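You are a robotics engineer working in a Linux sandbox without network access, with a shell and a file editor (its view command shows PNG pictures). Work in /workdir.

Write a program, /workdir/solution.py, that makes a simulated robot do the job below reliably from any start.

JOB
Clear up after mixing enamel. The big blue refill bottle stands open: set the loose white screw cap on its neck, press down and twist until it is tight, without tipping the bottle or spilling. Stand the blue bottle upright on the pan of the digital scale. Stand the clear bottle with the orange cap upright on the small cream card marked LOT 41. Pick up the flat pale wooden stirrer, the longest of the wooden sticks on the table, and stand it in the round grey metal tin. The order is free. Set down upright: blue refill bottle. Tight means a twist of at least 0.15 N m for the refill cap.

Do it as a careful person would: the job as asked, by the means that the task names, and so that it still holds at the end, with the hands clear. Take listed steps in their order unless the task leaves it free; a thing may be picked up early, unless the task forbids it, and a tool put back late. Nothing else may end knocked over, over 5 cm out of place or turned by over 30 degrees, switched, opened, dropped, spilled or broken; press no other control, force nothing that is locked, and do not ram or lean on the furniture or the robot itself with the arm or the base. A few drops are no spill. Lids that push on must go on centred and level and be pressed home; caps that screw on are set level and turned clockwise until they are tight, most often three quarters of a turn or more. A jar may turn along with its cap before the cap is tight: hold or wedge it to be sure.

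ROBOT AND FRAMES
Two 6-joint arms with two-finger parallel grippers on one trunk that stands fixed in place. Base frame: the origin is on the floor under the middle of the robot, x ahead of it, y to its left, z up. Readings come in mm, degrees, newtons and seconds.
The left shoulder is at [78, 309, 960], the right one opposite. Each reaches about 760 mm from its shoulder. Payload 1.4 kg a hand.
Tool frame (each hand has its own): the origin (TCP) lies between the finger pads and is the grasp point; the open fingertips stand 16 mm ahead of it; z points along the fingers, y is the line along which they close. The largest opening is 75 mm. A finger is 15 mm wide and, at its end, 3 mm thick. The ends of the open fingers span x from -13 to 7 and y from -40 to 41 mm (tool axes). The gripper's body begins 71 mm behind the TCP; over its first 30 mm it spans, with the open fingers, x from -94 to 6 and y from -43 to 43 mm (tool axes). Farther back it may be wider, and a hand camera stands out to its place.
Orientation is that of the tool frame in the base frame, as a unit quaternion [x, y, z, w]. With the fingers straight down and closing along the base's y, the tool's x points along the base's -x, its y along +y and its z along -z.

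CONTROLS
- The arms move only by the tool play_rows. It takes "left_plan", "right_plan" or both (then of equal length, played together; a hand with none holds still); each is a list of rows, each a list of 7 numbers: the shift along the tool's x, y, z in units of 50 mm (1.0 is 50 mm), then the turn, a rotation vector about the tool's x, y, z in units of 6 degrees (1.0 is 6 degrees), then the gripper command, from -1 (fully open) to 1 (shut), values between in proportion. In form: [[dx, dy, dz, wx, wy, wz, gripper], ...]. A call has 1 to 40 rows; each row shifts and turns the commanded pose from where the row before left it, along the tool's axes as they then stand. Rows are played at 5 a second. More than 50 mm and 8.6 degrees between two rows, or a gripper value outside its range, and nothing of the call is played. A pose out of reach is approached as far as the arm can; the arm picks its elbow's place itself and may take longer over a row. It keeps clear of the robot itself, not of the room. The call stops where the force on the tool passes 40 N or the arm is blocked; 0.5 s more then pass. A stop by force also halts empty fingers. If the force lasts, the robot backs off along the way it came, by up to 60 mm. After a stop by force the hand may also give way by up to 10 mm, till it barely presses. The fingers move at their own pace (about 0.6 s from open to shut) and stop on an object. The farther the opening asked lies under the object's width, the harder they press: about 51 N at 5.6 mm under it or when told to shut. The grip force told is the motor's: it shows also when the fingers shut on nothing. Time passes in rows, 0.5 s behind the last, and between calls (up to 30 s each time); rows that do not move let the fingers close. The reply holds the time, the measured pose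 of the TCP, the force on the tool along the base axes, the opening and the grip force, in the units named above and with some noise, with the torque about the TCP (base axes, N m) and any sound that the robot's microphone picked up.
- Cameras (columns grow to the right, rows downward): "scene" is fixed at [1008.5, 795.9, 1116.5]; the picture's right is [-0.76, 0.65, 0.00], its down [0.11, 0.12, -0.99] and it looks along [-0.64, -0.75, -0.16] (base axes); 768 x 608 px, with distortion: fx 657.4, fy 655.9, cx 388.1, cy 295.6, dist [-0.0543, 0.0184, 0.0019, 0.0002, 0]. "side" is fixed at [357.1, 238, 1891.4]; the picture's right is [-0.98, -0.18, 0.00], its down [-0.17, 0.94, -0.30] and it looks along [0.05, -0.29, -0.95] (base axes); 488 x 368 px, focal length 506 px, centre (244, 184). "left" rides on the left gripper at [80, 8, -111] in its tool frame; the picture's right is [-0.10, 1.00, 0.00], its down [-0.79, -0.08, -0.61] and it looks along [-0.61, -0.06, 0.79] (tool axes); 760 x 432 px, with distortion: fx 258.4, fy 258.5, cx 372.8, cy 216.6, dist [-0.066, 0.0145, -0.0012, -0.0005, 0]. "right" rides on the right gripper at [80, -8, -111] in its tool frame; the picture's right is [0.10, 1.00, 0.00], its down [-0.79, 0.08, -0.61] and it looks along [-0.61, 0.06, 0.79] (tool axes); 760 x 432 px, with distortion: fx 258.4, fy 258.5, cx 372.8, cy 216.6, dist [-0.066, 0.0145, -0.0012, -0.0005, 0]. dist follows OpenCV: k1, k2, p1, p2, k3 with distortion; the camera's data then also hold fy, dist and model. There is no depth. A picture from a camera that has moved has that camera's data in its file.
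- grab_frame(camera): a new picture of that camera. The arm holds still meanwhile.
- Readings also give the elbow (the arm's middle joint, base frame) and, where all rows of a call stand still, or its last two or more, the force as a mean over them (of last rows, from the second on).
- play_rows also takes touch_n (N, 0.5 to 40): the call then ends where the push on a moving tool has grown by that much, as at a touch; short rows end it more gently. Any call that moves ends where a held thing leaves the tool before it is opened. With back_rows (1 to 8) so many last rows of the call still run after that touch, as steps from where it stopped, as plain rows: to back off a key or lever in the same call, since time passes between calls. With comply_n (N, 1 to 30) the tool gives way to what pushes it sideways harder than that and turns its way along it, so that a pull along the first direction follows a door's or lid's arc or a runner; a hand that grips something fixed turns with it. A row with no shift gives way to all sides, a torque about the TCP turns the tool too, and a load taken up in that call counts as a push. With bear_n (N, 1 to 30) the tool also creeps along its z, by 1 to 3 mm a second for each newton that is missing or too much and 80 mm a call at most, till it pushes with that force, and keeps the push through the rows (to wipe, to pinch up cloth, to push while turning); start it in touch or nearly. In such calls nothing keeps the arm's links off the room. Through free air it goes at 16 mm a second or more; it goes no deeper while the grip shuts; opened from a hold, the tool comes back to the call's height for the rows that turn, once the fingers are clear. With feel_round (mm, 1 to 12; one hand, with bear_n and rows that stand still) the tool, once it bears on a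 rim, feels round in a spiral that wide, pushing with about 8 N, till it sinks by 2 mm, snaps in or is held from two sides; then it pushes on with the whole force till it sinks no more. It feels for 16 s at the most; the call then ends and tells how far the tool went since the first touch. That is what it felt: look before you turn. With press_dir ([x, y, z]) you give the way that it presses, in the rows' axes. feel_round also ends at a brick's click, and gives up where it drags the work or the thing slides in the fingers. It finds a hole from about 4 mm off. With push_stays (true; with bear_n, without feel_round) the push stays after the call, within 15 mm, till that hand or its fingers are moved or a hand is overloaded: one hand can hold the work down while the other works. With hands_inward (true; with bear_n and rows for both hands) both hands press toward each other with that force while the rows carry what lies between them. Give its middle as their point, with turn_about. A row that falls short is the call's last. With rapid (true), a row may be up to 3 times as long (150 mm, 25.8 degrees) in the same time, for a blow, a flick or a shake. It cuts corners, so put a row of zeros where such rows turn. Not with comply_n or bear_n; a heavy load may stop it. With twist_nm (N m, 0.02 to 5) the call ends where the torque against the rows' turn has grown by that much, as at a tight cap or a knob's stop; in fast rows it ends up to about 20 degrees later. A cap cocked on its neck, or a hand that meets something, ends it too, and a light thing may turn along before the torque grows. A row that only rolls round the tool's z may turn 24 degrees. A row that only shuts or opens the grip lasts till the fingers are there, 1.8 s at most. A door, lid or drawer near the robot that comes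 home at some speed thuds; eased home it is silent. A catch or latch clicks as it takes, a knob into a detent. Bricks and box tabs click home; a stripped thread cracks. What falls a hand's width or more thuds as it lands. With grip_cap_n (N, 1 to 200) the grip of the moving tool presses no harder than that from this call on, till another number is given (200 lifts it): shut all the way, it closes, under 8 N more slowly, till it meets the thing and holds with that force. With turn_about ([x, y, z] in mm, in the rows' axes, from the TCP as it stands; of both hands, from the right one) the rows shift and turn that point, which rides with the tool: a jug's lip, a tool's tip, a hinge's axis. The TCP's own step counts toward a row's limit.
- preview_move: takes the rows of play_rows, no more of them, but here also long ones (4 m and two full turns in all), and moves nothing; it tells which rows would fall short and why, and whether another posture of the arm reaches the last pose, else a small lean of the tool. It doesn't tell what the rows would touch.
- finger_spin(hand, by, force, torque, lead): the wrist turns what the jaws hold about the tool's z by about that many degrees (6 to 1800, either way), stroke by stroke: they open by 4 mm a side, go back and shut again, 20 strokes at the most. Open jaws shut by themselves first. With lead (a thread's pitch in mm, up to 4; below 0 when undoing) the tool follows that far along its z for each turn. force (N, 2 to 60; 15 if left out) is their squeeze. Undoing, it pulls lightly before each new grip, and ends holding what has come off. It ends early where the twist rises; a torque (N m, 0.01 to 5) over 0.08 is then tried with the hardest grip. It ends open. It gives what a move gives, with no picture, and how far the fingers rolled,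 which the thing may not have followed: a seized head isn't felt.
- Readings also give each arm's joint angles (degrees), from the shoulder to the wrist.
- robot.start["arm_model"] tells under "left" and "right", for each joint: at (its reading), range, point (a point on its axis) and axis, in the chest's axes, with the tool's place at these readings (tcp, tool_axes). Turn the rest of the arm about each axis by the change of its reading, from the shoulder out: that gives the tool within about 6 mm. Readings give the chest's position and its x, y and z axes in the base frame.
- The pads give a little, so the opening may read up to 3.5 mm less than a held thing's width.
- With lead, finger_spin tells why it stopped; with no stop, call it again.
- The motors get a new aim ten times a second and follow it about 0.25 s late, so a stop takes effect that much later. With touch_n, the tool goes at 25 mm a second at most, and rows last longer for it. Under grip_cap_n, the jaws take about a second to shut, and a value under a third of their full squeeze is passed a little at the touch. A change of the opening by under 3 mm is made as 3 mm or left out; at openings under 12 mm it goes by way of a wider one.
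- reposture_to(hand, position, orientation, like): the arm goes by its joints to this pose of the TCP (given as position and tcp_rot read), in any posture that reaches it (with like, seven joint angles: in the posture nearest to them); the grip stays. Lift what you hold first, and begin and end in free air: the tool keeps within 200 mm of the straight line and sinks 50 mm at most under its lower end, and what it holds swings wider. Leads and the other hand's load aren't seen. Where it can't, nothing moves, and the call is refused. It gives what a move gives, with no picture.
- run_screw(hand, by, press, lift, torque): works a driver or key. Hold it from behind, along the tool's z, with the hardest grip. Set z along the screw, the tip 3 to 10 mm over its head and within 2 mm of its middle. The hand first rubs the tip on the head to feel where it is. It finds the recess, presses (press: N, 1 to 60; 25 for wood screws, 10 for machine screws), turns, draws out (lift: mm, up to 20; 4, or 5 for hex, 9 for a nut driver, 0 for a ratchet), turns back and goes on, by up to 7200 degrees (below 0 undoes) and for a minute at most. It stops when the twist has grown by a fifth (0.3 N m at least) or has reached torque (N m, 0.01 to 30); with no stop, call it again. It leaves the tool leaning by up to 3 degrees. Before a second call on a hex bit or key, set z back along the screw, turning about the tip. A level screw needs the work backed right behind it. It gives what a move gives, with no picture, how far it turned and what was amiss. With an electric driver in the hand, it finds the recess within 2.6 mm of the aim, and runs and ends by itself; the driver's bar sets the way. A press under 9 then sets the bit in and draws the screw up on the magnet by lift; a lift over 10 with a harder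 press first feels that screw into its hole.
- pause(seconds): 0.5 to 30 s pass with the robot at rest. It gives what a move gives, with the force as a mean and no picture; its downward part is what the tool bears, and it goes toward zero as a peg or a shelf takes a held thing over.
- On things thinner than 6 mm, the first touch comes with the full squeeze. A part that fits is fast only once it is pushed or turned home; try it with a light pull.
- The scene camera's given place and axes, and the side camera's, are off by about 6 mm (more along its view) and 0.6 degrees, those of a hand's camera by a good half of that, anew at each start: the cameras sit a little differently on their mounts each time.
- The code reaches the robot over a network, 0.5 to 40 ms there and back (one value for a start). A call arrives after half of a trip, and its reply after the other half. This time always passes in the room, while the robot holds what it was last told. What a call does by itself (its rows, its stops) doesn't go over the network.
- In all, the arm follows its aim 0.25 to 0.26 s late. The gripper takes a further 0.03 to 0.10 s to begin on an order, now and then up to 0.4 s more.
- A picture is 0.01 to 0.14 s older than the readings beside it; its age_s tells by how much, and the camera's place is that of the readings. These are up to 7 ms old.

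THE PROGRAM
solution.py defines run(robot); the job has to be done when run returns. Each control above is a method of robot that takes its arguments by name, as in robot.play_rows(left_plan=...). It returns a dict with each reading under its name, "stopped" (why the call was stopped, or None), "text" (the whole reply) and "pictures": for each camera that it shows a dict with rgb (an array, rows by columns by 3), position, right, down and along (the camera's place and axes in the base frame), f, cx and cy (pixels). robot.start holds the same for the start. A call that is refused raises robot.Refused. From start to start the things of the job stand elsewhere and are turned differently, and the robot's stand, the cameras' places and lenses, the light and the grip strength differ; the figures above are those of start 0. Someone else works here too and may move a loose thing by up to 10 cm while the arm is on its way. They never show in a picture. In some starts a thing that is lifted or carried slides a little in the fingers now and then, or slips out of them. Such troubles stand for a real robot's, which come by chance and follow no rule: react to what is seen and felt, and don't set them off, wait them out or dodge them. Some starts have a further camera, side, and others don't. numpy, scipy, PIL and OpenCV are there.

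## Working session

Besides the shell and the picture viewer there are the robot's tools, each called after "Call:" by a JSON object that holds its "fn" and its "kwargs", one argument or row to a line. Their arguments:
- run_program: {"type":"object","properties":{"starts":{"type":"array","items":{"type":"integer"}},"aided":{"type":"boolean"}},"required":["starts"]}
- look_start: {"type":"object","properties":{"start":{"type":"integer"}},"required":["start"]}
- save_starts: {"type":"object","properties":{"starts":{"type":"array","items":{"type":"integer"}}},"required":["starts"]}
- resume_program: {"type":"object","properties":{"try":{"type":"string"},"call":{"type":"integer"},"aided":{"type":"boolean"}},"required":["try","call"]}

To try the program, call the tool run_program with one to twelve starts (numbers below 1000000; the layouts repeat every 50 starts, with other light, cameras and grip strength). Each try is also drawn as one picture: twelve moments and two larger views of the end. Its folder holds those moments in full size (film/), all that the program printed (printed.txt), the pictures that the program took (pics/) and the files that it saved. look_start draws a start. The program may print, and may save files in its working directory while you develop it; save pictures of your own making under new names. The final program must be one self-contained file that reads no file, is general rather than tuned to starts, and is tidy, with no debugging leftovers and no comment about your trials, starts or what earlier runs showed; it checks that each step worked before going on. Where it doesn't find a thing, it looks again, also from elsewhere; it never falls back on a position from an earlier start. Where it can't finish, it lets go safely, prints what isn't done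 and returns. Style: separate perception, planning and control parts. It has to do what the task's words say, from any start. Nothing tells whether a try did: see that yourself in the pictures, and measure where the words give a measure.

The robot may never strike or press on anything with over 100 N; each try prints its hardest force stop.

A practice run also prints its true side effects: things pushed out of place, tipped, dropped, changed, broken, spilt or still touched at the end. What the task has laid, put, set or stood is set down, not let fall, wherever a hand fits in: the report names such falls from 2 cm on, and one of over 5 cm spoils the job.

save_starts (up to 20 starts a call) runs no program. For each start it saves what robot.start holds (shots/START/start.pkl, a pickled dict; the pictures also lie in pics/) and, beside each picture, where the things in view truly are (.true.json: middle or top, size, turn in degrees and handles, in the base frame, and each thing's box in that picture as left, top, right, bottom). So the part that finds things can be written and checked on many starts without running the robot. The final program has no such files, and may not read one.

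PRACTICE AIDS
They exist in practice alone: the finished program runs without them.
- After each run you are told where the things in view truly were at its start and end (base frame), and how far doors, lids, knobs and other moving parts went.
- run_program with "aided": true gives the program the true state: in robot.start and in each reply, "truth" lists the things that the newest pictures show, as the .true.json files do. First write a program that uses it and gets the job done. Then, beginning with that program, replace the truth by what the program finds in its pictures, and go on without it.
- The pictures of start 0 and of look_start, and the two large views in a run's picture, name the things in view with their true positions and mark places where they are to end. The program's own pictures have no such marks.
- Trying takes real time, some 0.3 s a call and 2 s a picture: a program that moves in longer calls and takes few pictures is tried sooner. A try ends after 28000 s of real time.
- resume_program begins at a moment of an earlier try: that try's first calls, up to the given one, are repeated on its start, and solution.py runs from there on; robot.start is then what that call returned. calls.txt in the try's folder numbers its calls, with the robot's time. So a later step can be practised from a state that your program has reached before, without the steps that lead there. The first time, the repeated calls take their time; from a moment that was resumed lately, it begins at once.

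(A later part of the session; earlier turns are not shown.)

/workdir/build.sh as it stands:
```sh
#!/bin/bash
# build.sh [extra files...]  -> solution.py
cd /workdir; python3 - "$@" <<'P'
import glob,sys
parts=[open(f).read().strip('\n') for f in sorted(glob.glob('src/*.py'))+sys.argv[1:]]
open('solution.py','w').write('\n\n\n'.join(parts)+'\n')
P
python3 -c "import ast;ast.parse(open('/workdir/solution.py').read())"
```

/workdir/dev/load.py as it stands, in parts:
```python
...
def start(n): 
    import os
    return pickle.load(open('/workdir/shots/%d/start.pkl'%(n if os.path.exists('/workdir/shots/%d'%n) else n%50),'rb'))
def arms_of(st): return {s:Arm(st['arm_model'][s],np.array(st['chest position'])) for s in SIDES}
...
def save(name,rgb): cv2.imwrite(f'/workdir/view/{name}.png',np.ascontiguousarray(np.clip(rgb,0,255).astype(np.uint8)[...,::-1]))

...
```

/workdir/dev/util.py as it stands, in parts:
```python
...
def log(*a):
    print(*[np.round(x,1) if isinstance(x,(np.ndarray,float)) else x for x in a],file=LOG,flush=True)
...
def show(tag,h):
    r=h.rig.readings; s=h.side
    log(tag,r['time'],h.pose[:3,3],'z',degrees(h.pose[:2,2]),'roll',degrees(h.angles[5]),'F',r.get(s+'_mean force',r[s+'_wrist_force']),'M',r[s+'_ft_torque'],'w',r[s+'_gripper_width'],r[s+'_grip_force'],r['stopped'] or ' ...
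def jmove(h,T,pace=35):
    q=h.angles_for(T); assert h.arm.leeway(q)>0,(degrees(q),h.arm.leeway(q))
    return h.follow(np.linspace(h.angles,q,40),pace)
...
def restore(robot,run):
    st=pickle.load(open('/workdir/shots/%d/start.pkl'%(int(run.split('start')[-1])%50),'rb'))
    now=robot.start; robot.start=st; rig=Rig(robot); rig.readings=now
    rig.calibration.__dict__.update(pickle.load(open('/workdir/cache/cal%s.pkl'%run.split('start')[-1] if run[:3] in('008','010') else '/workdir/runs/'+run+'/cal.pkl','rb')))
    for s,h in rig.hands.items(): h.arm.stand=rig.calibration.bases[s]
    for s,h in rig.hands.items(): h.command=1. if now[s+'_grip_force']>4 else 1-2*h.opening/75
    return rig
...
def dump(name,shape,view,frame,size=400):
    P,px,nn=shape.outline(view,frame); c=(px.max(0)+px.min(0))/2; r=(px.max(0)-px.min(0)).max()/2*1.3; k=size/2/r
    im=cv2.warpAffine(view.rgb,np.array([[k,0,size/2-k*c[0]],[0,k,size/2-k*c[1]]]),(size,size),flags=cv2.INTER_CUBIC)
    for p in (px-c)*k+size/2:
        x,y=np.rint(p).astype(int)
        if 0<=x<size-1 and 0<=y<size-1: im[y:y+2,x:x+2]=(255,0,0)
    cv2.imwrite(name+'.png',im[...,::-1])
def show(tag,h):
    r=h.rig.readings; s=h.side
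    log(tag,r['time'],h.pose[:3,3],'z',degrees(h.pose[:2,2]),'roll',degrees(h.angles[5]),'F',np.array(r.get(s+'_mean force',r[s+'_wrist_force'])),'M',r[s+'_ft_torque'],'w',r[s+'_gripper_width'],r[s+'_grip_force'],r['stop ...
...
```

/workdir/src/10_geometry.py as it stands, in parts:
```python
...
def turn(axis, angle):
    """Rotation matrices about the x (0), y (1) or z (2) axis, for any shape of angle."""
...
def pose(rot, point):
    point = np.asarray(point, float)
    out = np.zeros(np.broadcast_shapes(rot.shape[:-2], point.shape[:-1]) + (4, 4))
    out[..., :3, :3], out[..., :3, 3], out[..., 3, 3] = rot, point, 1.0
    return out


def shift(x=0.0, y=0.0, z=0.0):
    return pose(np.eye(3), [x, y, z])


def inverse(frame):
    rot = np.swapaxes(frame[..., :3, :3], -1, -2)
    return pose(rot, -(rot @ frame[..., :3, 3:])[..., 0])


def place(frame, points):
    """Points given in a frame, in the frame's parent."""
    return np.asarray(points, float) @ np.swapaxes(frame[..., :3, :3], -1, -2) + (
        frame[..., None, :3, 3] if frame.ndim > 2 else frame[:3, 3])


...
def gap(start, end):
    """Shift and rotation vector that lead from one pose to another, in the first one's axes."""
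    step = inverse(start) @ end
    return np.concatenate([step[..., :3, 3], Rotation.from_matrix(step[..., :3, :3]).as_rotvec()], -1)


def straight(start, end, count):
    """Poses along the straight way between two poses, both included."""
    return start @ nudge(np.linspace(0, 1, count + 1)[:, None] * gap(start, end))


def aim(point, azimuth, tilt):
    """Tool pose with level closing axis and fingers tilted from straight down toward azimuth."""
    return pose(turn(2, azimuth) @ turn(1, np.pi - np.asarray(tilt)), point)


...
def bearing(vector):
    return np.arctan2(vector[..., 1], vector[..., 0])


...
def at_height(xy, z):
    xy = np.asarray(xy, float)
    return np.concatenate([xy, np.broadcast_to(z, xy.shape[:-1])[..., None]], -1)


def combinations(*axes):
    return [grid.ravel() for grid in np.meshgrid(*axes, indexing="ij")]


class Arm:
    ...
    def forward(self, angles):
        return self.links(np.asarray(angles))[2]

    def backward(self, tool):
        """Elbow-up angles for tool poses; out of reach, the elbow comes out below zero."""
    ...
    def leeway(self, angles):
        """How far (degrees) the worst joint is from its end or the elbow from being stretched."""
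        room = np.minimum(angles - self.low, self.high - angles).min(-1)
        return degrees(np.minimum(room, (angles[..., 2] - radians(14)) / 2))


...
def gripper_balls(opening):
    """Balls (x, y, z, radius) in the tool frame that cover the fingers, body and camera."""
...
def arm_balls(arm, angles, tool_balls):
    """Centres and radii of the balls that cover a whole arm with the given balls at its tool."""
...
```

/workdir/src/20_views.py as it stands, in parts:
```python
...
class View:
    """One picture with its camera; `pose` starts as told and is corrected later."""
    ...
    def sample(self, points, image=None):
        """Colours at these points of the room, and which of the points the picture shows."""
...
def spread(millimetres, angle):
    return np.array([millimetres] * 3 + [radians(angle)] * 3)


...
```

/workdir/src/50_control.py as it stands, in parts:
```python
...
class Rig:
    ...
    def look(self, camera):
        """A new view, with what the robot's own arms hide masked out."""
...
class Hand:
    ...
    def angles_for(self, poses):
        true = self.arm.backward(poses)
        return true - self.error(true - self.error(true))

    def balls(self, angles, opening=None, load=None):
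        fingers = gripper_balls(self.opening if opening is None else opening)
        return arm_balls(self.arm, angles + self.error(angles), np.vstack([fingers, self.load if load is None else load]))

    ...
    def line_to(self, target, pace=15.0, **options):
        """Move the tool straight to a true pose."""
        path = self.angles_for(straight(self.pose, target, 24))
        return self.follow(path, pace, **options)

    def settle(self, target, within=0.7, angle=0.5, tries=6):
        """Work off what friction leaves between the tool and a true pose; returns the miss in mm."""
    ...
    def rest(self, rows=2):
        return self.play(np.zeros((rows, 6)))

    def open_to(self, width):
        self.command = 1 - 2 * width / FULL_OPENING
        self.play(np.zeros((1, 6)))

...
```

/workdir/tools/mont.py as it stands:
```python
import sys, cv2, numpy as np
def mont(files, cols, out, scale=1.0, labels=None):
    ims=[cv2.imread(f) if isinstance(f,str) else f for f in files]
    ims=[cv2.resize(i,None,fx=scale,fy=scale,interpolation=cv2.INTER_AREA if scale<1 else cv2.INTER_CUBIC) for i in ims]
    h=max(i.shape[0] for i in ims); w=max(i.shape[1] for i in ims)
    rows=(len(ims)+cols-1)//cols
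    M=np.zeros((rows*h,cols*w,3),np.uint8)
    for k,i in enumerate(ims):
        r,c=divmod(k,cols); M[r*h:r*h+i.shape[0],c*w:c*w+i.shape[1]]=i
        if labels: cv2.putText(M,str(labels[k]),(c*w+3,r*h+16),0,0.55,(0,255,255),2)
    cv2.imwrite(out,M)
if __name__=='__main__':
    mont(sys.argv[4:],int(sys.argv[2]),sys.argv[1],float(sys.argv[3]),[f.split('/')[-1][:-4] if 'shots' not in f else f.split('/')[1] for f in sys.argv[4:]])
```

View /workdir/runs/012_start5/film.png

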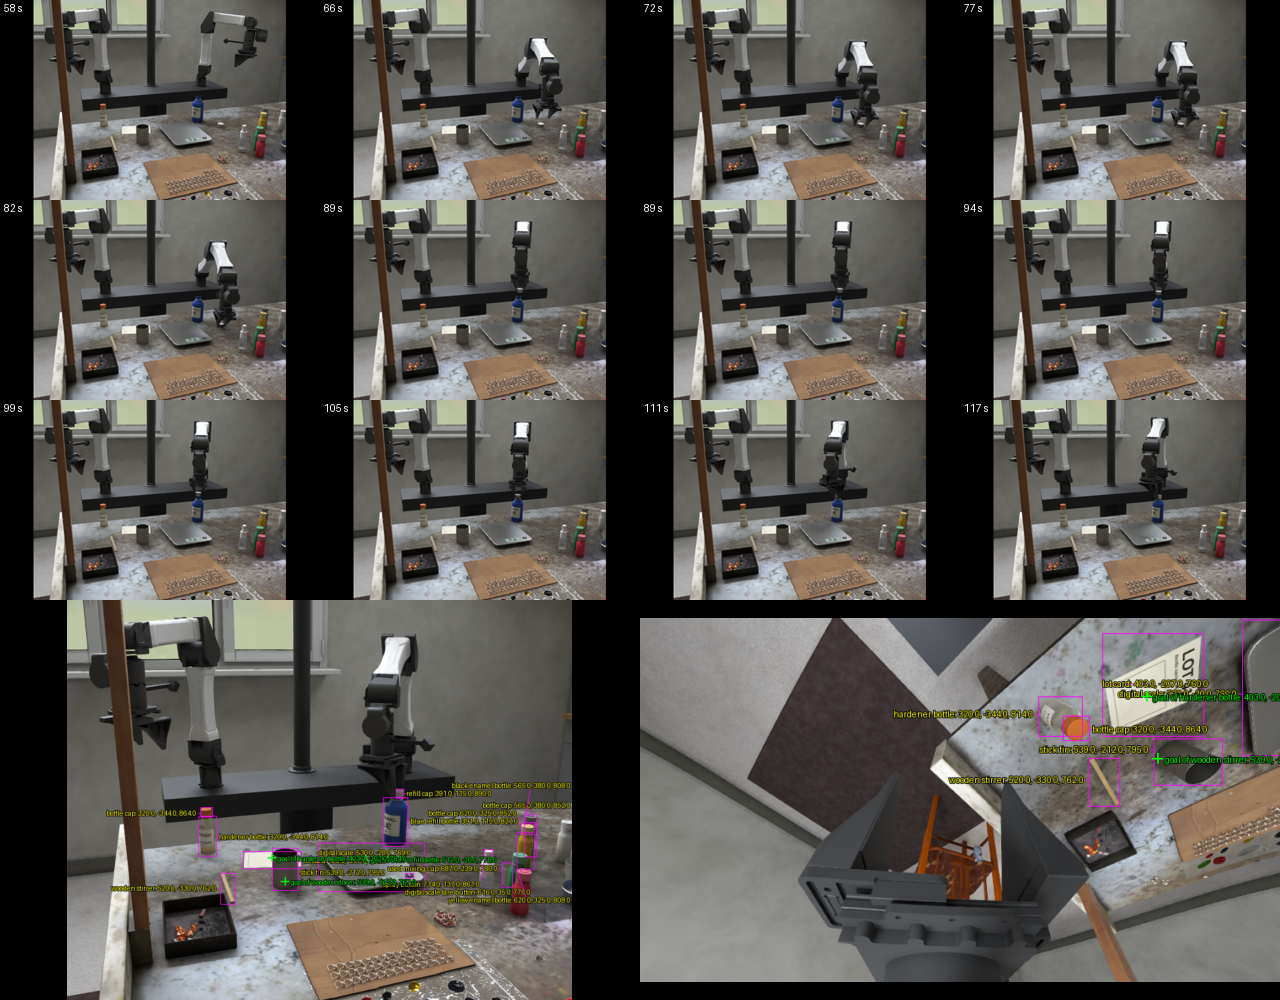

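```bash
cd /workdir && cat > dev/hold0.py <<'E'
import sys; sys.path.insert(0,'/workdir/dev')
from load import *
st=start(5); A=arms_of(st); Z=760
def search(xy,stroke,top=6):
    az0=bearing(np.array(xy)-A['left'].base[:2])
    rolls=radians(np.arange(-120,121,15))
    C=aim(at_height(xy,Z+137),az0-rolls,0)
    qc=A['left'].backward(C); okc=A['left'].leeway(qc)>3
    cc,cr=arm_balls(A['left'],qc,gripper_balls(40))
    az,t,flip,hh=combinations(radians(np.arange(-180,180,10)),radians(np.arange(40,91,5)),[0,np.pi],[35,45,55,65,75,84])
    G=aim(at_height(np.tile(xy,(len(az),1)),Z+hh),az,t)@pose(turn(2,flip),[0,0,-4])
    q=A['right'].backward(G); ok=A['right'].leeway(q)>5
    az,t,flip,hh,q=az[ok],t[ok],flip[ok],hh[ok],q[ok]
    hc,hr=arm_balls(A['right'],q,gripper_balls(56))
    table=(hc[...,2]-hr-Z).min(1); ok=table>8
    az,t,flip,hh,q,hc,table=az[ok],t[ok],flip[ok],hh[ok],q[ok],hc[ok],table[ok]
    if not len(az): return
    D=np.array([(norm(hc[:,:,None]-c[None,None],axis=-1)-hr[:,None]-cr).min((1,2)) if o else np.full(len(az),-99) for c,o in zip(cc,okc)])
    n=stroke//15+1
    W=np.array([D[k:k+n].min(0) for k in range(len(rolls)-n+1)])
    for f in (0,1):
        sc=np.where((flip>0)==f,np.minimum(W.max(0),table*2),-999)
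        for i in np.argsort(-sc)[:top]:
            if sc[i]>-999: print(xy,stroke,'flip',f,'az %.0f tilt %.0f h %.0f table %.0f clear %.0f rollfrom %.0f'%(degrees(az[i]),degrees(t[i]),hh[i],table[i],W[:,i].max(),degrees(rolls[W[:,i].argmax()])),degrees(q[i]).round())
for xy in [(330,0),(400,50),(389,115),(330,-50),(300,100)]:
    for s in (60,120,180): search(xy,s,2)
E
python3 dev/hold0.py
```

```text
(330, 0) 60 flip 0 az -10 tilt 70 h 75 table 9 clear -4 rollfrom -75 [ 69.  29. 110.  12.  67.  60.]
(330, 0) 60 flip 0 az -10 tilt 70 h 84 table 18 clear -5 rollfrom -75 [ 69.  28. 110.  14.  67.  60.]
(330, 0) 60 flip 1 az -20 tilt 70 h 84 table 14 clear 10 rollfrom 0 [ 74.  51.  89.  50.  70. -79.]
(330, 0) 60 flip 1 az -30 tilt 70 h 84 table 14 clear 9 rollfrom 15 [ 73.  61.  69.  82.  66. -56.]
(330, 0) 120 flip 0 az -10 tilt 70 h 75 table 9 clear -10 rollfrom -105 [ 69.  29. 110.  12.  67.  60.]
(330, 0) 120 flip 0 az -10 tilt 70 h 84 table 18 clear -12 rollfrom -105 [ 69.  28. 110.  14.  67.  60.]
(330, 0) 120 flip 1 az -20 tilt 60 h 65 table 11 clear -1 rollfrom -90 [ 73.  48.  91.  46.  60. -84.]
(330, 0) 120 flip 1 az -10 tilt 65 h 75 table 13 clear -1 rollfrom -120 [  73.   42.  107.   17.   64. -106.]
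(330, 0) 180 flip 0 az -10 tilt 70 h 75 table 9 clear -18 rollfrom -120 [ 69.  29. 110.  12.  67.  60.]
(330, 0) 180 flip 0 az -20 tilt 70 h 75 table 9 clear -19 rollfrom -120 [69. 37. 93. 47. 70. 87.]
(330, 0) 180 flip 1 az -40 tilt 65 h 75 table 13 clear -2 rollfrom -105 [ 72.  68.  54.  96.  57. -47.]
(330, 0) 180 flip 1 az -10 tilt 65 h 75 table 13 clear -2 rollfrom -120 [  73.   42.  107.   17.   64. -106.]
(400, 50) 60 flip 0 az -20 tilt 70 h 75 table 9 clear -8 rollfrom -15 [63. 47. 76. 39. 69. 70.]
(400, 50) 60 flip 0 az -10 tilt 70 h 75 table 9 clear -9 rollfrom -75 [62. 40. 92.  8. 64. 47.]
(400, 50) 60 flip 1 az -20 tilt 70 h 84 table 14 clear 10 rollfrom -105 [ 67.  58.  73.  40.  70. -99.]
(400, 50) 60 flip 1 az -30 tilt 70 h 84 table 14 clear 9 rollfrom 30 [ 67.  72.  43.  82.  69. -71.]
(400, 50) 120 flip 0 az -10 tilt 70 h 75 table 9 clear -9 rollfrom -90 [62. 40. 92.  8. 64. 47.]
(400, 50) 120 flip 0 az -20 tilt 70 h 75 table 9 clear -10 rollfrom -75 [63. 47. 76. 39. 69. 70.]
(400, 50) 120 flip 1 az -20 tilt 60 h 65 table 11 clear -0 rollfrom -75 [ 66.  57.  72.  44.  60. -98.]
(400, 50) 120 flip 1 az -30 tilt 65 h 75 table 13 clear -1 rollfrom -90 [ 66.  70.  47.  77.  64. -75.]
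(400, 50) 180 flip 0 az -30 tilt 70 h 75 table 9 clear -18 rollfrom -105 [63. 59. 51. 78. 70. 99.]
(400, 50) 180 flip 0 az -10 tilt 70 h 75 table 9 clear -19 rollfrom -105 [62. 40. 92.  8. 64. 47.]
(400, 50) 180 flip 1 az -30 tilt 65 h 75 table 13 clear -2 rollfrom -90 [ 66.  70.  47.  77.  64. -75.]
(400, 50) 180 flip 1 az -20 tilt 65 h 75 table 13 clear -2 rollfrom -120 [ 67.  57.  72.  43.  65. -98.]
(389, 115) 60 flip 0 az -10 tilt 70 h 75 table 9 clear -3 rollfrom -45 [67. 50. 71. 27. 66. 56.]
(389, 115) 60 flip 0 az -10 tilt 70 h 84 table 18 clear -6 rollfrom -75 [67. 49. 71. 29. 66. 56.]
(389, 115) 60 flip 1 az 120 tilt 70 h 84 table 14 clear 10 rollfrom -120 [ 32.  68.  51.  54. -70.  97.]
(389, 115) 60 flip 1 az -20 tilt 70 h 84 table 14 clear 9 rollfrom -105 [ 71.  74.  39.  69.  70. -87.]
(389, 115) 120 flip 0 az -10 tilt 70 h 75 table 9 clear -9 rollfrom -75 [67. 50. 71. 27. 66. 56.]
(389, 115) 120 flip 0 az -10 tilt 70 h 84 table 18 clear -11 rollfrom -75 [67. 49. 71. 29. 66. 56.]
(389, 115) 120 flip 1 az -20 tilt 65 h 75 table 13 clear -2 rollfrom -90 [ 71.  73.  40.  69.  65. -88.]
(389, 115) 120 flip 1 az -10 tilt 65 h 75 table 13 clear -2 rollfrom -105 [  70.   60.   68.   32.   63. -112.]
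(389, 115) 180 flip 0 az -20 tilt 70 h 75 table 9 clear -17 rollfrom -90 [67. 62. 45. 66. 70. 83.]
(389, 115) 180 flip 0 az -10 tilt 70 h 75 table 9 clear -18 rollfrom -120 [67. 50. 71. 27. 66. 56.]
(389, 115) 180 flip 1 az -20 tilt 65 h 75 table 13 clear -2 rollfrom -105 [ 71.  73.  40.  69.  65. -88.]
(389, 115) 180 flip 1 az -10 tilt 65 h 75 table 13 clear -2 rollfrom -105 [  70.   60.   68.   32.   63. -112.]
(330, -50) 60 flip 0 az -10 tilt 70 h 75 table 9 clear -4 rollfrom -75 [ 65.  22. 124.  -1.  65.  52.]
(330, -50) 60 flip 0 az -10 tilt 70 h 84 table 18 clear -9 rollfrom -90 [ 65.  20. 124.   1.  65.  52.]
(330, -50) 60 flip 1 az -20 tilt 70 h 84 table 14 clear 9 rollfrom -120 [ 71.  44. 106.  34.  70. -86.]
(330, -50) 60 flip 1 az 100 tilt 70 h 84 table 14 clear 9 rollfrom -120 [ 14.  40. 115.  13. -70. 103.]
(330, -50) 120 flip 0 az -10 tilt 70 h 75 table 9 clear -8 rollfrom -105 [ 65.  22. 124.  -1.  65.  52.]
(330, -50) 120 flip 0 az -10 tilt 70 h 84 table 18 clear -10 rollfrom -105 [ 65.  20. 124.   1.  65.  52.]
(330, -50) 120 flip 1 az -20 tilt 60 h 65 table 11 clear -1 rollfrom -90 [ 70.  41. 107.  33.  60. -90.]
(330, -50) 120 flip 1 az -10 tilt 60 h 65 table 11 clear -1 rollfrom -105 [  70.   36.  120.    7.   58. -110.]
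(330, -50) 180 flip 0 az -30 tilt 70 h 75 table 9 clear -18 rollfrom -120 [ 66.  38.  93.  65.  69. 107.]
(330, -50) 180 flip 0 az -20 tilt 70 h 75 table 9 clear -19 rollfrom -120 [ 66.  28. 110.  32.  70.  78.]
(330, -50) 180 flip 1 az -30 tilt 65 h 75 table 13 clear -2 rollfrom -105 [ 70.  50.  90.  61.  63. -67.]
(330, -50) 180 flip 1 az -10 tilt 65 h 75 table 13 clear -2 rollfrom -120 [  70.   37.  121.    2.   63. -112.]
(300, 100) 60 flip 0 az 0 tilt 70 h 75 table 9 clear -3 rollfrom -75 [77. 39. 94. 15. 66. 55.]
(300, 100) 60 flip 0 az 0 tilt 70 h 84 table 18 clear -6 rollfrom -90 [77. 37. 93. 17. 66. 55.]
(300, 100) 60 flip 1 az -10 tilt 70 h 84 table 14 clear 10 rollfrom 0 [ 81.  59.  71.  53.  70. -87.]
(300, 100) 60 flip 1 az -20 tilt 70 h 84 table 14 clear 9 rollfrom 15 [ 81.  73.  43.  91.  67. -61.]
(300, 100) 120 flip 0 az 0 tilt 70 h 75 table 9 clear -9 rollfrom -105 [77. 39. 94. 15. 66. 55.]
(300, 100) 120 flip 0 az -20 tilt 70 h 75 table 9 clear -10 rollfrom -75 [ 77.  60.  51.  88.  69. 110.]
(300, 100) 120 flip 1 az -10 tilt 60 h 65 table 11 clear 0 rollfrom -90 [ 80.  57.  72.  52.  60. -89.]
(300, 100) 120 flip 1 az 0 tilt 65 h 75 table 13 clear -2 rollfrom -120 [  80.   49.   91.   20.   63. -112.]
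(300, 100) 180 flip 0 az 0 tilt 70 h 75 table 9 clear -18 rollfrom -120 [77. 39. 94. 15. 66. 55.]
(300, 100) 180 flip 0 az -20 tilt 70 h 75 table 9 clear -18 rollfrom -120 [ 77.  60.  51.  88.  69. 110.]
(300, 100) 180 flip 1 az -20 tilt 65 h 75 table 13 clear -2 rollfrom -105 [ 80.  70.  47.  84.  63. -66.]
(300, 100) 180 flip 1 az 0 tilt 65 h 75 table 13 clear -2 rollfrom -120 [  80.   49.   91.   20.   63. -112.]
```

```bash
cd /workdir && cat > dev/hold1.py <<'E'
import sys; sys.path.insert(0,'/workdir/dev')
from load import *
from scipy.spatial.distance import cdist
st=start(5); A=arms_of(st); Z=760
def search(xy,top=1):
    az,t,flip,hh=combinations(radians(np.arange(-180,180,15)),radians(np.arange(50,76,5)),[0,np.pi],[45,55,65,75,84])
    G=aim(at_height(np.tile(xy,(len(az),1)),Z+hh),az,t)@pose(turn(2,flip),[0,0,-6])
    q=A['right'].backward(G); ok=A['right'].leeway(q)>5
    az,t,flip,hh,q=az[ok],t[ok],flip[ok],hh[ok],q[ok]
    hc,hr=arm_balls(A['right'],q,gripper_balls(56))
    table=(hc[...,2]-hr-Z).min(1); ok=(table>11)&(table<25)
    az,t,flip,hh,q,hc,table=az[ok],t[ok],flip[ok],hh[ok],q[ok],hc[ok],table[ok]
    az0=bearing(np.array(xy)-A['left'].base[:2])
    rolls=radians(np.arange(-180,181,15))
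    for ct in (-30,-20,-10,0,10,20,30,45):
        C=aim(at_height(xy,Z+137),az0-rolls,radians(ct))
        qc=A['left'].backward(C); okc=A['left'].leeway(qc)>3
        cc,cr=arm_balls(A['left'],qc,gripper_balls(40))
        D=np.array([(cdist(hc.reshape(-1,3),c).reshape(len(hc),len(hr),-1)-hr[:,None]-cr).min((1,2)) if o else np.full(len(az),-99) for c,o in zip(cc,okc)])
        out=[]
        for f in (0,1):
          for stroke in (60,90,120):
            n=stroke//15+1
            W=np.array([D[k:k+n].min(0) for k in range(len(rolls)-n+1)])
            sc=np.where((flip>0)==f,W.max(0),-999); i=sc.argmax()
            out.append('%3.0f(%4.0f %2.0f %4.0f)'%(sc[i],degrees(az[i]),degrees(t[i]),degrees(rolls[W[:,i].argmax()])))
        print(xy,'%3d'%ct,' '.join(out[:3]),' | flip ',' '.join(out[3:]))
for xy in [(330,0),(400,50),(300,100),(450,150)]: search(xy)
E
OMP_NUM_THREADS=1 python3 dev/hold1.py
```

```text
(330, 0) -30 -99( -30 55 -180) -99( -30 55 -180) -99( -30 55 -180)  | flip  -99( -45 50 -180) -99( -45 50 -180) -99( -45 50 -180)
(330, 0) -20 -99( -30 55 -180) -99( -30 55 -180) -99( -30 55 -180)  | flip  -99( -45 50 -180) -99( -45 50 -180) -99( -45 50 -180)
(330, 0) -10  -3(  15 70 -105) -99( -30 55 -180) -99( -30 55 -180)  | flip   16( -15 70 -120) -99( -45 50 -180) -99( -45 50 -180)
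(330, 0)   0  -9( -15 70  -30) -10( -15 70  -90) -10( -15 70  -90)  | flip   11( -15 70    0)   4( -30 60  -60)   0( -15 60  -90)
(330, 0)  10 -14( -15 70  -15) -18(  30 70  -45) -20( 120 55 -105)  | flip   10( -15 70    0)  -1( -15 70    0)  -9( -30 60  -75)
(330, 0)  20 -12(  75 65   30) -15( 120 65  -45) -17( 105 55  -60)  | flip    6( -15 70    0)   1( -15 70    0)  -8( -30 65  -15)
(330, 0)  30  -6( 120 65  -15) -11( 105 65  -15) -14( 120 65  -45)  | flip    2( -15 70   30)   2( 120 70  -15)   2( 120 70  -15)
(330, 0)  45  -1(  75 70   15)  -3( 105 70  -15) -10( 120 70  -45)  | flip   24( 105 70    0)  18( 105 70  -15)  14( 120 70  -45)
(400, 50) -30 -99( -30 55 -180) -99( -30 55 -180) -99( -30 55 -180)  | flip  -99( -30 50 -180) -99( -30 50 -180) -99( -30 50 -180)
(400, 50) -20 -99( -30 55 -180) -99( -30 55 -180) -99( -30 55 -180)  | flip  -99( -30 50 -180) -99( -30 50 -180) -99( -30 50 -180)
(400, 50) -10  -4(  60 70 -120) -99( -30 55 -180) -99( -30 55 -180)  | flip   11( 120 70 -120) -99( -30 50 -180) -99( -30 50 -180)
(400, 50)   0  -4( -15 70  -60)  -5( -15 70  -75) -10( -15 70  -75)  | flip   11( -30 70   30)   4( -15 60  -75)  -1( -30 60  -60)
(400, 50)  10 -16(  90 70 -105) -18(  90 70 -105) -21( 120 55 -105)  | flip   11( -30 70 -105)  -3( -15 65    0)  -9( -30 65 -105)
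(400, 50)  20 -14( 105 60   15) -15(  75 65   15) -16( 105 55  -30)  | flip    6( -30 70   30)  -1( -15 70   15)  -7( -30 65  -15)
(400, 50)  30  -7(  75 65   45) -12( 105 65    0) -14( 120 65  -45)  | flip    3( -15 70   45)   1( 120 70    0)   1( 120 70  -90)
(400, 50)  45  -1(  90 70   15)  -5( 120 70  -15) -11( 120 70  -30)  | flip   23( 120 70    0)  17( 120 70  -15)  14( 120 70  -30)
(300, 100) -30   3(  45 70 -120) -99( -30 55 -180) -99( -30 55 -180)  | flip   24(   0 65 -120) -99( -30 50 -180) -99( -30 50 -180)
(300, 100) -20   1( -15 70  -60)  -5(  15 70 -105) -10(  15 70 -120)  | flip   26(   0 65 -105)  26(   0 65 -105)  26(   0 65 -105)
(300, 100) -10  -2(   0 70  -75)  -5(  15 70 -105) -10(  15 70 -120)  | flip   17( -15 70    0)  13( -15 60  -75)  11( -15 70 -120)
(300, 100)   0  -5(   0 70  -90)  -6(   0 70  -90) -10(   0 70 -105)  | flip   11( -15 70 -120)   4( -15 60  -75)  -1( -15 60  -90)
(300, 100)  10 -16( -15 70 -105) -19( -15 70    0) -21( 135 65  -45)  | flip   10( -15 70   15)   1( -15 70    0)  -9(   0 65 -105)
(300, 100)  20 -13(  90 65   15) -15(  90 65   15) -16( 120 55  -45)  | flip    6( -15 70   15)   3( -15 70    0)  -7(   0 65 -105)
(300, 100)  30  -6( 105 65    0) -11( 120 65  -30) -14( 135 65  -45)  | flip    3( 120 70  -90)   2( 135 70  -90)   2( 135 70  -90)
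(300, 100)  45  -1( 135 70  -30)  -4(  90 70    0) -11( 135 70  -60)  | flip   23( 135 70  -30)  17( 135 70  -45)  14( 135 70  -75)
(450, 150) -30 -99( -15 65 -180) -99( -15 65 -180) -99( -15 65 -180)  | flip  -99( -15 60 -180) -99( -15 60 -180) -99( -15 60 -180)
(450, 150) -20 -99( -15 65 -180) -99( -15 65 -180) -99( -15 65 -180)  | flip  -99( -15 60 -180) -99( -15 60 -180) -99( -15 60 -180)
(450, 150) -10  -4(  60 70 -120) -99( -15 65 -180) -99( -15 65 -180)  | flip   -4( -15 65 -120) -99( -15 60 -180) -99( -15 60 -180)
(450, 150)   0  -4( -15 70  -30)  -5( -15 70  -60) -10( -15 70  -60)  | flip    4( -15 60  -60)   4( -15 60  -60)  -1( -15 60  -60)
(450, 150)  10 -16(  90 70  -90) -18( 105 70 -105) -21(  45 65  -30)  | flip    2( -15 60  -30)  -3( -15 65   15)  -9( -15 65 -105)
(450, 150)  20 -14( 105 60   30) -15(  90 65   15) -19( 105 65  -30)  | flip   -4( -15 65   15)  -4( -15 65   15)  -7( -15 65 -105)
(450, 150)  30  -7( 105 65   30) -11( 105 65   15) -14( 105 65  -15)  | flip  -11( -15 65 -105) -11( -15 65   15) -25( -15 65 -105)
(450, 150)  45  -1(  90 70   30)  -6( 105 70    0) -19( 105 65  -30)  | flip  -16( -15 65  -90) -28( -15 60  -90) -35( -15 65  -90)
```

```bash
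cd /workdir && cat > dev/e5.py <<'E'
def rows(path,g): 
    return [[*map(float,s/spread(50,6)),g] for s in gap(path[:-1],path[1:])]
def run(robot):
    rig=restore(robot,'008_start5')
    h=rig.hands['left']; r=rig.hands['right']; Z=rig.calibration.table
    B=h.pose[:2,3]
    def hold(back,az=-15,t=70,hh=84,flip=np.pi): return aim([*B,Z+hh],radians(az),radians(t))@pose(turn(2,flip),[0,0,-back])
    jmove(r,aim([330,-120,1000],radians(35),radians(20)))
    P=shift(0,-60,60)@hold(80); q=r.angles_for(P); log(degrees(q),r.arm.leeway(q))
    log(jmove(r,P)); show('pre',r)
    log(r.line_to(hold(70))); r.settle(hold(70)); show('pre2',r)
    for c in ('scene','side','left','right'): robot.grab_frame(camera=c)
    path=r.arm.forward(r.angles_for(straight(r.pose,hold(-50),40)))
    rep=robot.preview_move(right_plan=rows(path,-1.)); log(rep['text'])
    for k in range(0,41,4):
        c,rr=r.balls(r.angles_for(straight(r.pose,hold(-50),40))[k]); c2,r2=h.balls(h.angles)
        log(k,70-3*k,(norm(c[:,None]-c2,axis=-1)-rr[:,None]-r2).min())
E
./build.sh dev/util.py dev/e5.py
```

```text
(no output)
```

Call:
{"fn": "resume_program", "kwargs": {
  "try": "011_start5",
  "call": 99,
  "aided": true
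}}

```text
start 5: the program ran to its end; ended at 119 s after 14 calls; force stops 0; side effects: refill blue/cap is still touched; picture: runs/013_start5/film.png
truly, at the start (base frame, mm): blue refill bottle middle [389.0, 115.0, 826.0], turned -7.0 degrees; digital scale pan top [512.0, -20.0, 778.0], turned 90.0 degrees; hardener bottle middle [320.0, -344.0, 814.0], turned 28.0 degrees; lot card middle [403.0, -207.0, 760.0], turned -13.0 degrees; wooden stirrer middle [520.0, -330.0, 762.0], turned 90.0 degrees; stick tin middle [539.0, -212.0, 795.0], turned 121.0 degrees; bottle cap middle [320.0, -344.0, 864.0], turned 28.0 degrees; bottle cap middle [565.0, 380.0, 852.0], turned 90.0 degrees; refill cap middle [490.0, 190.0, 768.0], turned 90.0 degrees; black enamel bottle middle [565.0, 380.0, 808.0], turned 90.0 degrees; bottle cap middle [620.0, 325.0, 852.0], turned 90.0 degrees; yellow enamel bottle middle [620.0, 325.0, 808.0], turned 90.0 degrees; bottle cap middle [625.0, 435.0, 852.0], turned 90.0 degrees; digital scale middle [530.0, -20.0, 769.0], turned 90.0 degrees; white enamel bottle middle [625.0, 435.0, 808.0], turned 90.0 degrees; cigarette butt middle [625.0, -390.0, 767.0], turned -20.0 degrees
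truly, at the end (base frame, mm): blue refill bottle middle [386.0, 114.0, 827.0], turned -7.0 degrees; digital scale pan top [512.0, -20.0, 778.0], turned 90.0 degrees; hardener bottle middle [320.0, -344.0, 814.0], turned 28.0 degrees; lot card middle [403.0, -207.0, 760.0], turned -13.0 degrees; wooden stirrer middle [520.0, -330.0, 762.0], turned 90.0 degrees; stick tin middle [539.0, -212.0, 795.0], turned 121.0 degrees; refill cap middle [386.0, 114.0, 892.0], turned 75.0 degrees; digital scale middle [530.0, -20.0, 769.0], turned 90.0 degrees; digital scale tare button middle [616.0, 35.0, 779.0], slid to -0.0 (shut 0.0, open 2.0); bottle cap middle [620.0, 325.0, 852.0], turned 90.0 degrees; bottle cap middle [565.0, 380.0, 852.0], turned 90.0 degrees; yellow enamel bottle middle [620.0, 325.0, 808.0], turned 90.0 degrees; black enamel bottle middle [565.0, 380.0, 808.0], turned 90.0 degrees; used mixing cup middle [687.0, 239.0, 780.0], turned 90.0 degrees; spray button middle [734.0, 137.0, 861.0], slid to -0.0 (shut 0.0, open 5.0); thinner spray bottle middle [734.0, 137.0, 805.0], turned 30.0 degrees
truly, parts that move: digital scale tare button slides from 0 (shut) to 2 (open) mm: -0 at the start, -0 to -0 on the way, -0 at the end; spray button slides from 0 (shut) to 5 (open) mm: -0 at the start, -0 to -0 on the way, -0 at the end
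```

```bash
cd /workdir && cat runs/013_start5/log.txt | cut -c1-1500; ls runs/013_start5/pics
```

```text
[ 78.4  47.3  70.1  71.   66.5 -84. ] 21.6
None
pre 113.2 [307.1  71.9 930.7] z [ 51.8 -13.5] roll -84.0 F [-0.1  3.6 -0.3] M [0.01, 0.14, -0.07] w 75.0 0.1 
None
pre2 119.2 [314.7 110.7 887.4] z [ 51.9 -13.8] roll -83.9 F [ 1.2 -5.3  1.9] M [0.07, 0.08, -0.02] w 75.0 0.1 
every row is in reach
0 70 21.1
4 58 12.2
8 46 4.7
12 34 -0.7
16 22 -3.5
20 10 -3.1
24 -2 0.4
28 -14 6.5
32 -26 14.4
36 -38 8.4
40 -50 0.6
118_left.json
118_left.png
130_scene.json
130_scene.png
131_side.json
131_side.png
132_left.json
132_left.png
133_right.json
133_right.png
```

```bash
cd /workdir && python3 - <<'E'
from PIL import Image
d='runs/013_start5/pics/'
a=Image.open(d+'130_scene.png').crop((330,130,600,400)).resize((810,810),Image.LANCZOS)
b=Image.open(d+'132_left.png'); c=Image.open(d+'133_right.png')
m=Image.new('RGB',(1570,864)); m.paste(a,(0,0)); m.paste(b,(810,0)); m.paste(c,(810,432)); m.save('view/a.png')
E
```

```text
(no output)
```

View /workdir/view/a.png

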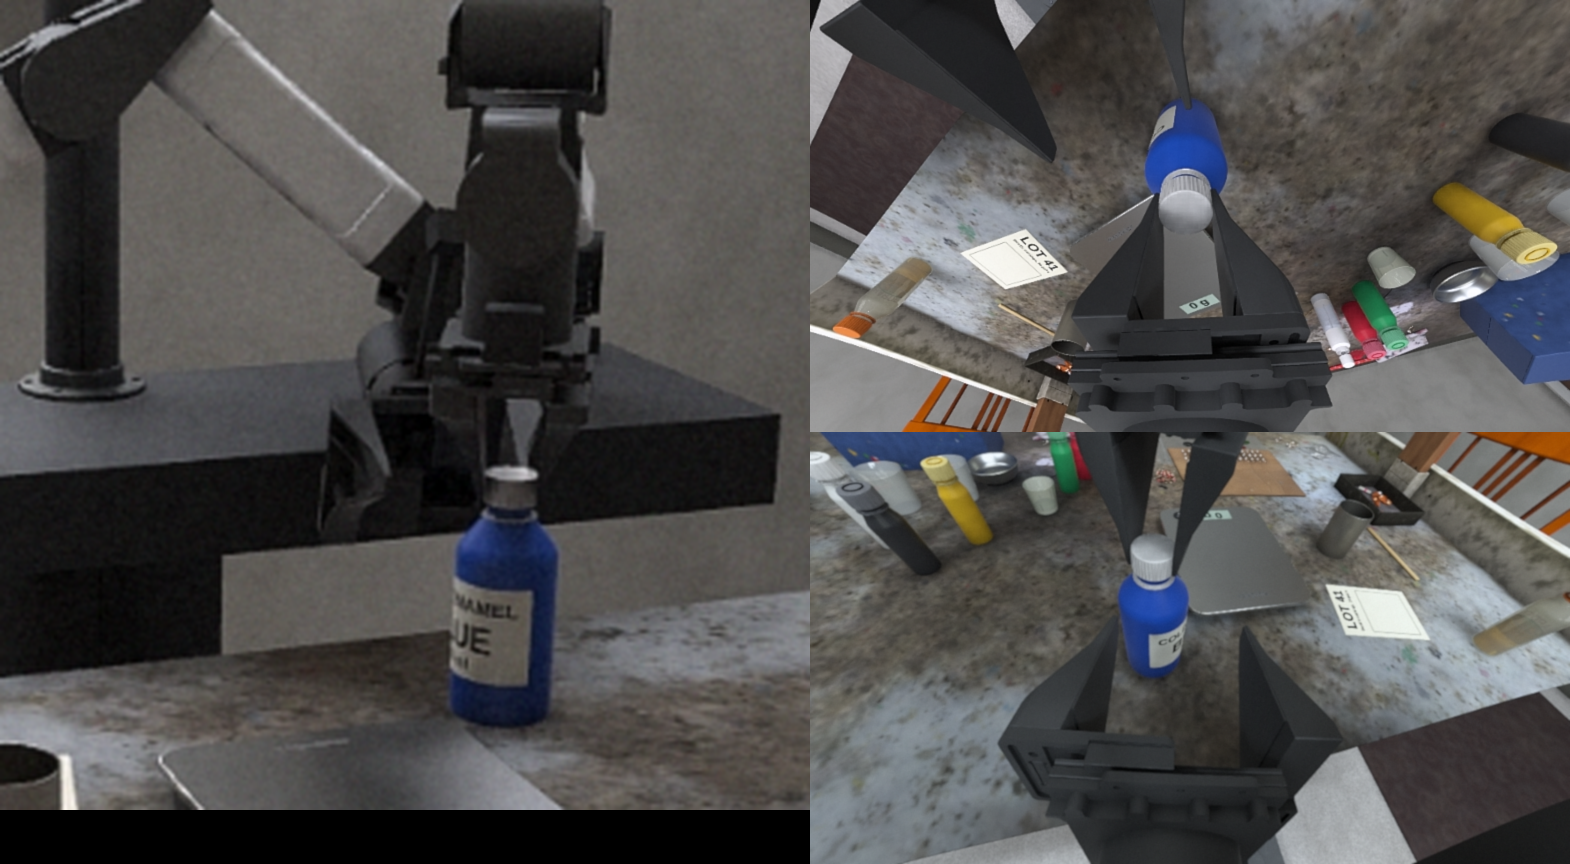

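```bash
cd /workdir && cat > dev/e6.py <<'E'
def run(robot):
    rig=restore(robot,'008_start5')
    h=rig.hands['left']; r=rig.hands['right']; Z=rig.calibration.table
    out=[]
    jmove(r,aim([300,-130,1090],radians(60),radians(45))); 
    for k,az in enumerate((-30,-120,-75,60)):
        log(jmove(h,aim([330,30,900],radians(az),0))); h.rest(); 
        if k==1: h.open_to(30)
        v=rig.look('right'); w=rig.look('left'); out.append((v.__dict__|{'tints':{}},h.pose,h.opening,h.angles)); log(v.located,w.located)
    pickle.dump(out,open('shape.pkl','wb'))
E
./build.sh dev/util.py dev/e6.py
```

```text
(no output)
```

Call:
{"fn": "resume_program", "kwargs": {
  "try": "008_start5",
  "call": 46
}}

```text
start 5: the program ran to its end; ended at 85 s after 18 calls; force stops 0; side effects: none; picture: runs/014_start5/film.png
truly, at the start (base frame, mm): blue refill bottle middle [389.0, 115.0, 826.0], turned -7.0 degrees; digital scale pan top [512.0, -20.0, 778.0], turned 90.0 degrees; hardener bottle middle [320.0, -344.0, 814.0], turned 28.0 degrees; lot card middle [403.0, -207.0, 760.0], turned -13.0 degrees; wooden stirrer middle [520.0, -330.0, 762.0], turned 90.0 degrees; stick tin middle [539.0, -212.0, 795.0], turned 121.0 degrees; bottle cap middle [320.0, -344.0, 864.0], turned 28.0 degrees; bottle cap middle [565.0, 380.0, 852.0], turned 90.0 degrees; refill cap middle [490.0, 190.0, 768.0], turned 90.0 degrees; black enamel bottle middle [565.0, 380.0, 808.0], turned 90.0 degrees; bottle cap middle [620.0, 325.0, 852.0], turned 90.0 degrees; yellow enamel bottle middle [620.0, 325.0, 808.0], turned 90.0 degrees; bottle cap middle [625.0, 435.0, 852.0], turned 90.0 degrees; digital scale middle [530.0, -20.0, 769.0], turned 90.0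 degrees; white enamel bottle middle [625.0, 435.0, 808.0], turned 90.0 degrees; cigarette butt middle [625.0, -390.0, 767.0], turned -20.0 degrees
truly, at the end (base frame, mm): blue refill bottle middle [389.0, 115.0, 826.0], turned -7.0 degrees; digital scale pan top [512.0, -20.0, 778.0], turned 90.0 degrees; hardener bottle middle [320.0, -344.0, 814.0], turned 28.0 degrees; lot card middle [403.0, -207.0, 760.0], turned -13.0 degrees; wooden stirrer middle [520.0, -330.0, 762.0], turned 90.0 degrees; stick tin middle [539.0, -212.0, 795.0], turned 121.0 degrees; digital scale middle [530.0, -20.0, 769.0], turned 90.0 degrees; refill cap middle [490.0, 190.0, 768.0], turned 90.0 degrees; digital scale tare button middle [616.0, 35.0, 779.0], slid to -0.0 (shut 0.0, open 2.0); bottle cap middle [320.0, -344.0, 864.0], turned 28.0 degrees; bottle cap middle [620.0, 325.0, 852.0], turned 90.0 degrees; spray button middle [734.0, 137.0, 861.0], slid to -0.0 (shut 0.0, open 5.0); yellow enamel bottle middle [620.0, 325.0, 808.0], turned 90.0 degrees; bottle cap middle [565.0, 380.0, 852.0], turned 90.0 degrees; thinner spray bottle middle [734.0, 137.0, 805.0], turned 30.0 degrees; used mixing cup middle [687.0, 239.0, 780.0], turned 90.0 degrees
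truly, parts that move: digital scale tare button slides from 0 (shut) to 2 (open) mm: -0 at the start, -0 to -0 on the way, -0 at the end; spray button slides from 0 (shut) to 5 (open) mm: -0 at the start, -0 to -0 on the way, -0 at the end
```

```bash
cd /workdir && cat runs/014_start5/log.txt; cat > dev/shape.py <<'E'
import sys; sys.path.insert(0,'/workdir/dev')
from load import *
out=pickle.load(open('/workdir/runs/014_start5/shape.pkl','rb')); ims=[]
for k,(d,T,w,q) in enumerate(out):
    v=View.__new__(View); v.__dict__.update(d)
    e=place(inverse(T),v.eye); print(e)
    u,z=np.meshgrid(np.arange(-130,130,.4),np.arange(-230,30,.4))
    side=abs(e[1])>abs(e[0])
    P=np.stack([u,0*u,z],-1) if side else np.stack([0*u+(80 if e[0]>0 else -44),u,z],-1)
    im=(255*(v.sample(place(T,P))[0]/255.)**.55).astype(np.uint8).copy()
    for a in range(-120,130,20): im[:,int((a+130)/.4),:]=(255,0,0) if a==0 else im[:,int((a+130)/.4),:]//2+100
    for a in range(-220,30,20): im[int((a+230)/.4),:,:]=(255,0,0) if a==0 else im[int((a+230)/.4),:,:]//2+100
    ims.append(im)
save('a',np.vstack([np.hstack(ims[:2]),np.hstack(ims[2:])]))
E
python3 dev/shape.py
```

```text
None
True True
None
True True
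None
True True
None
True True
[ -60.  -302.4 -214.4]
[-293.8   55.1 -220. ]
[-256.7 -158.6 -204.6]
[ 296.5  -56.8 -217.7]
```

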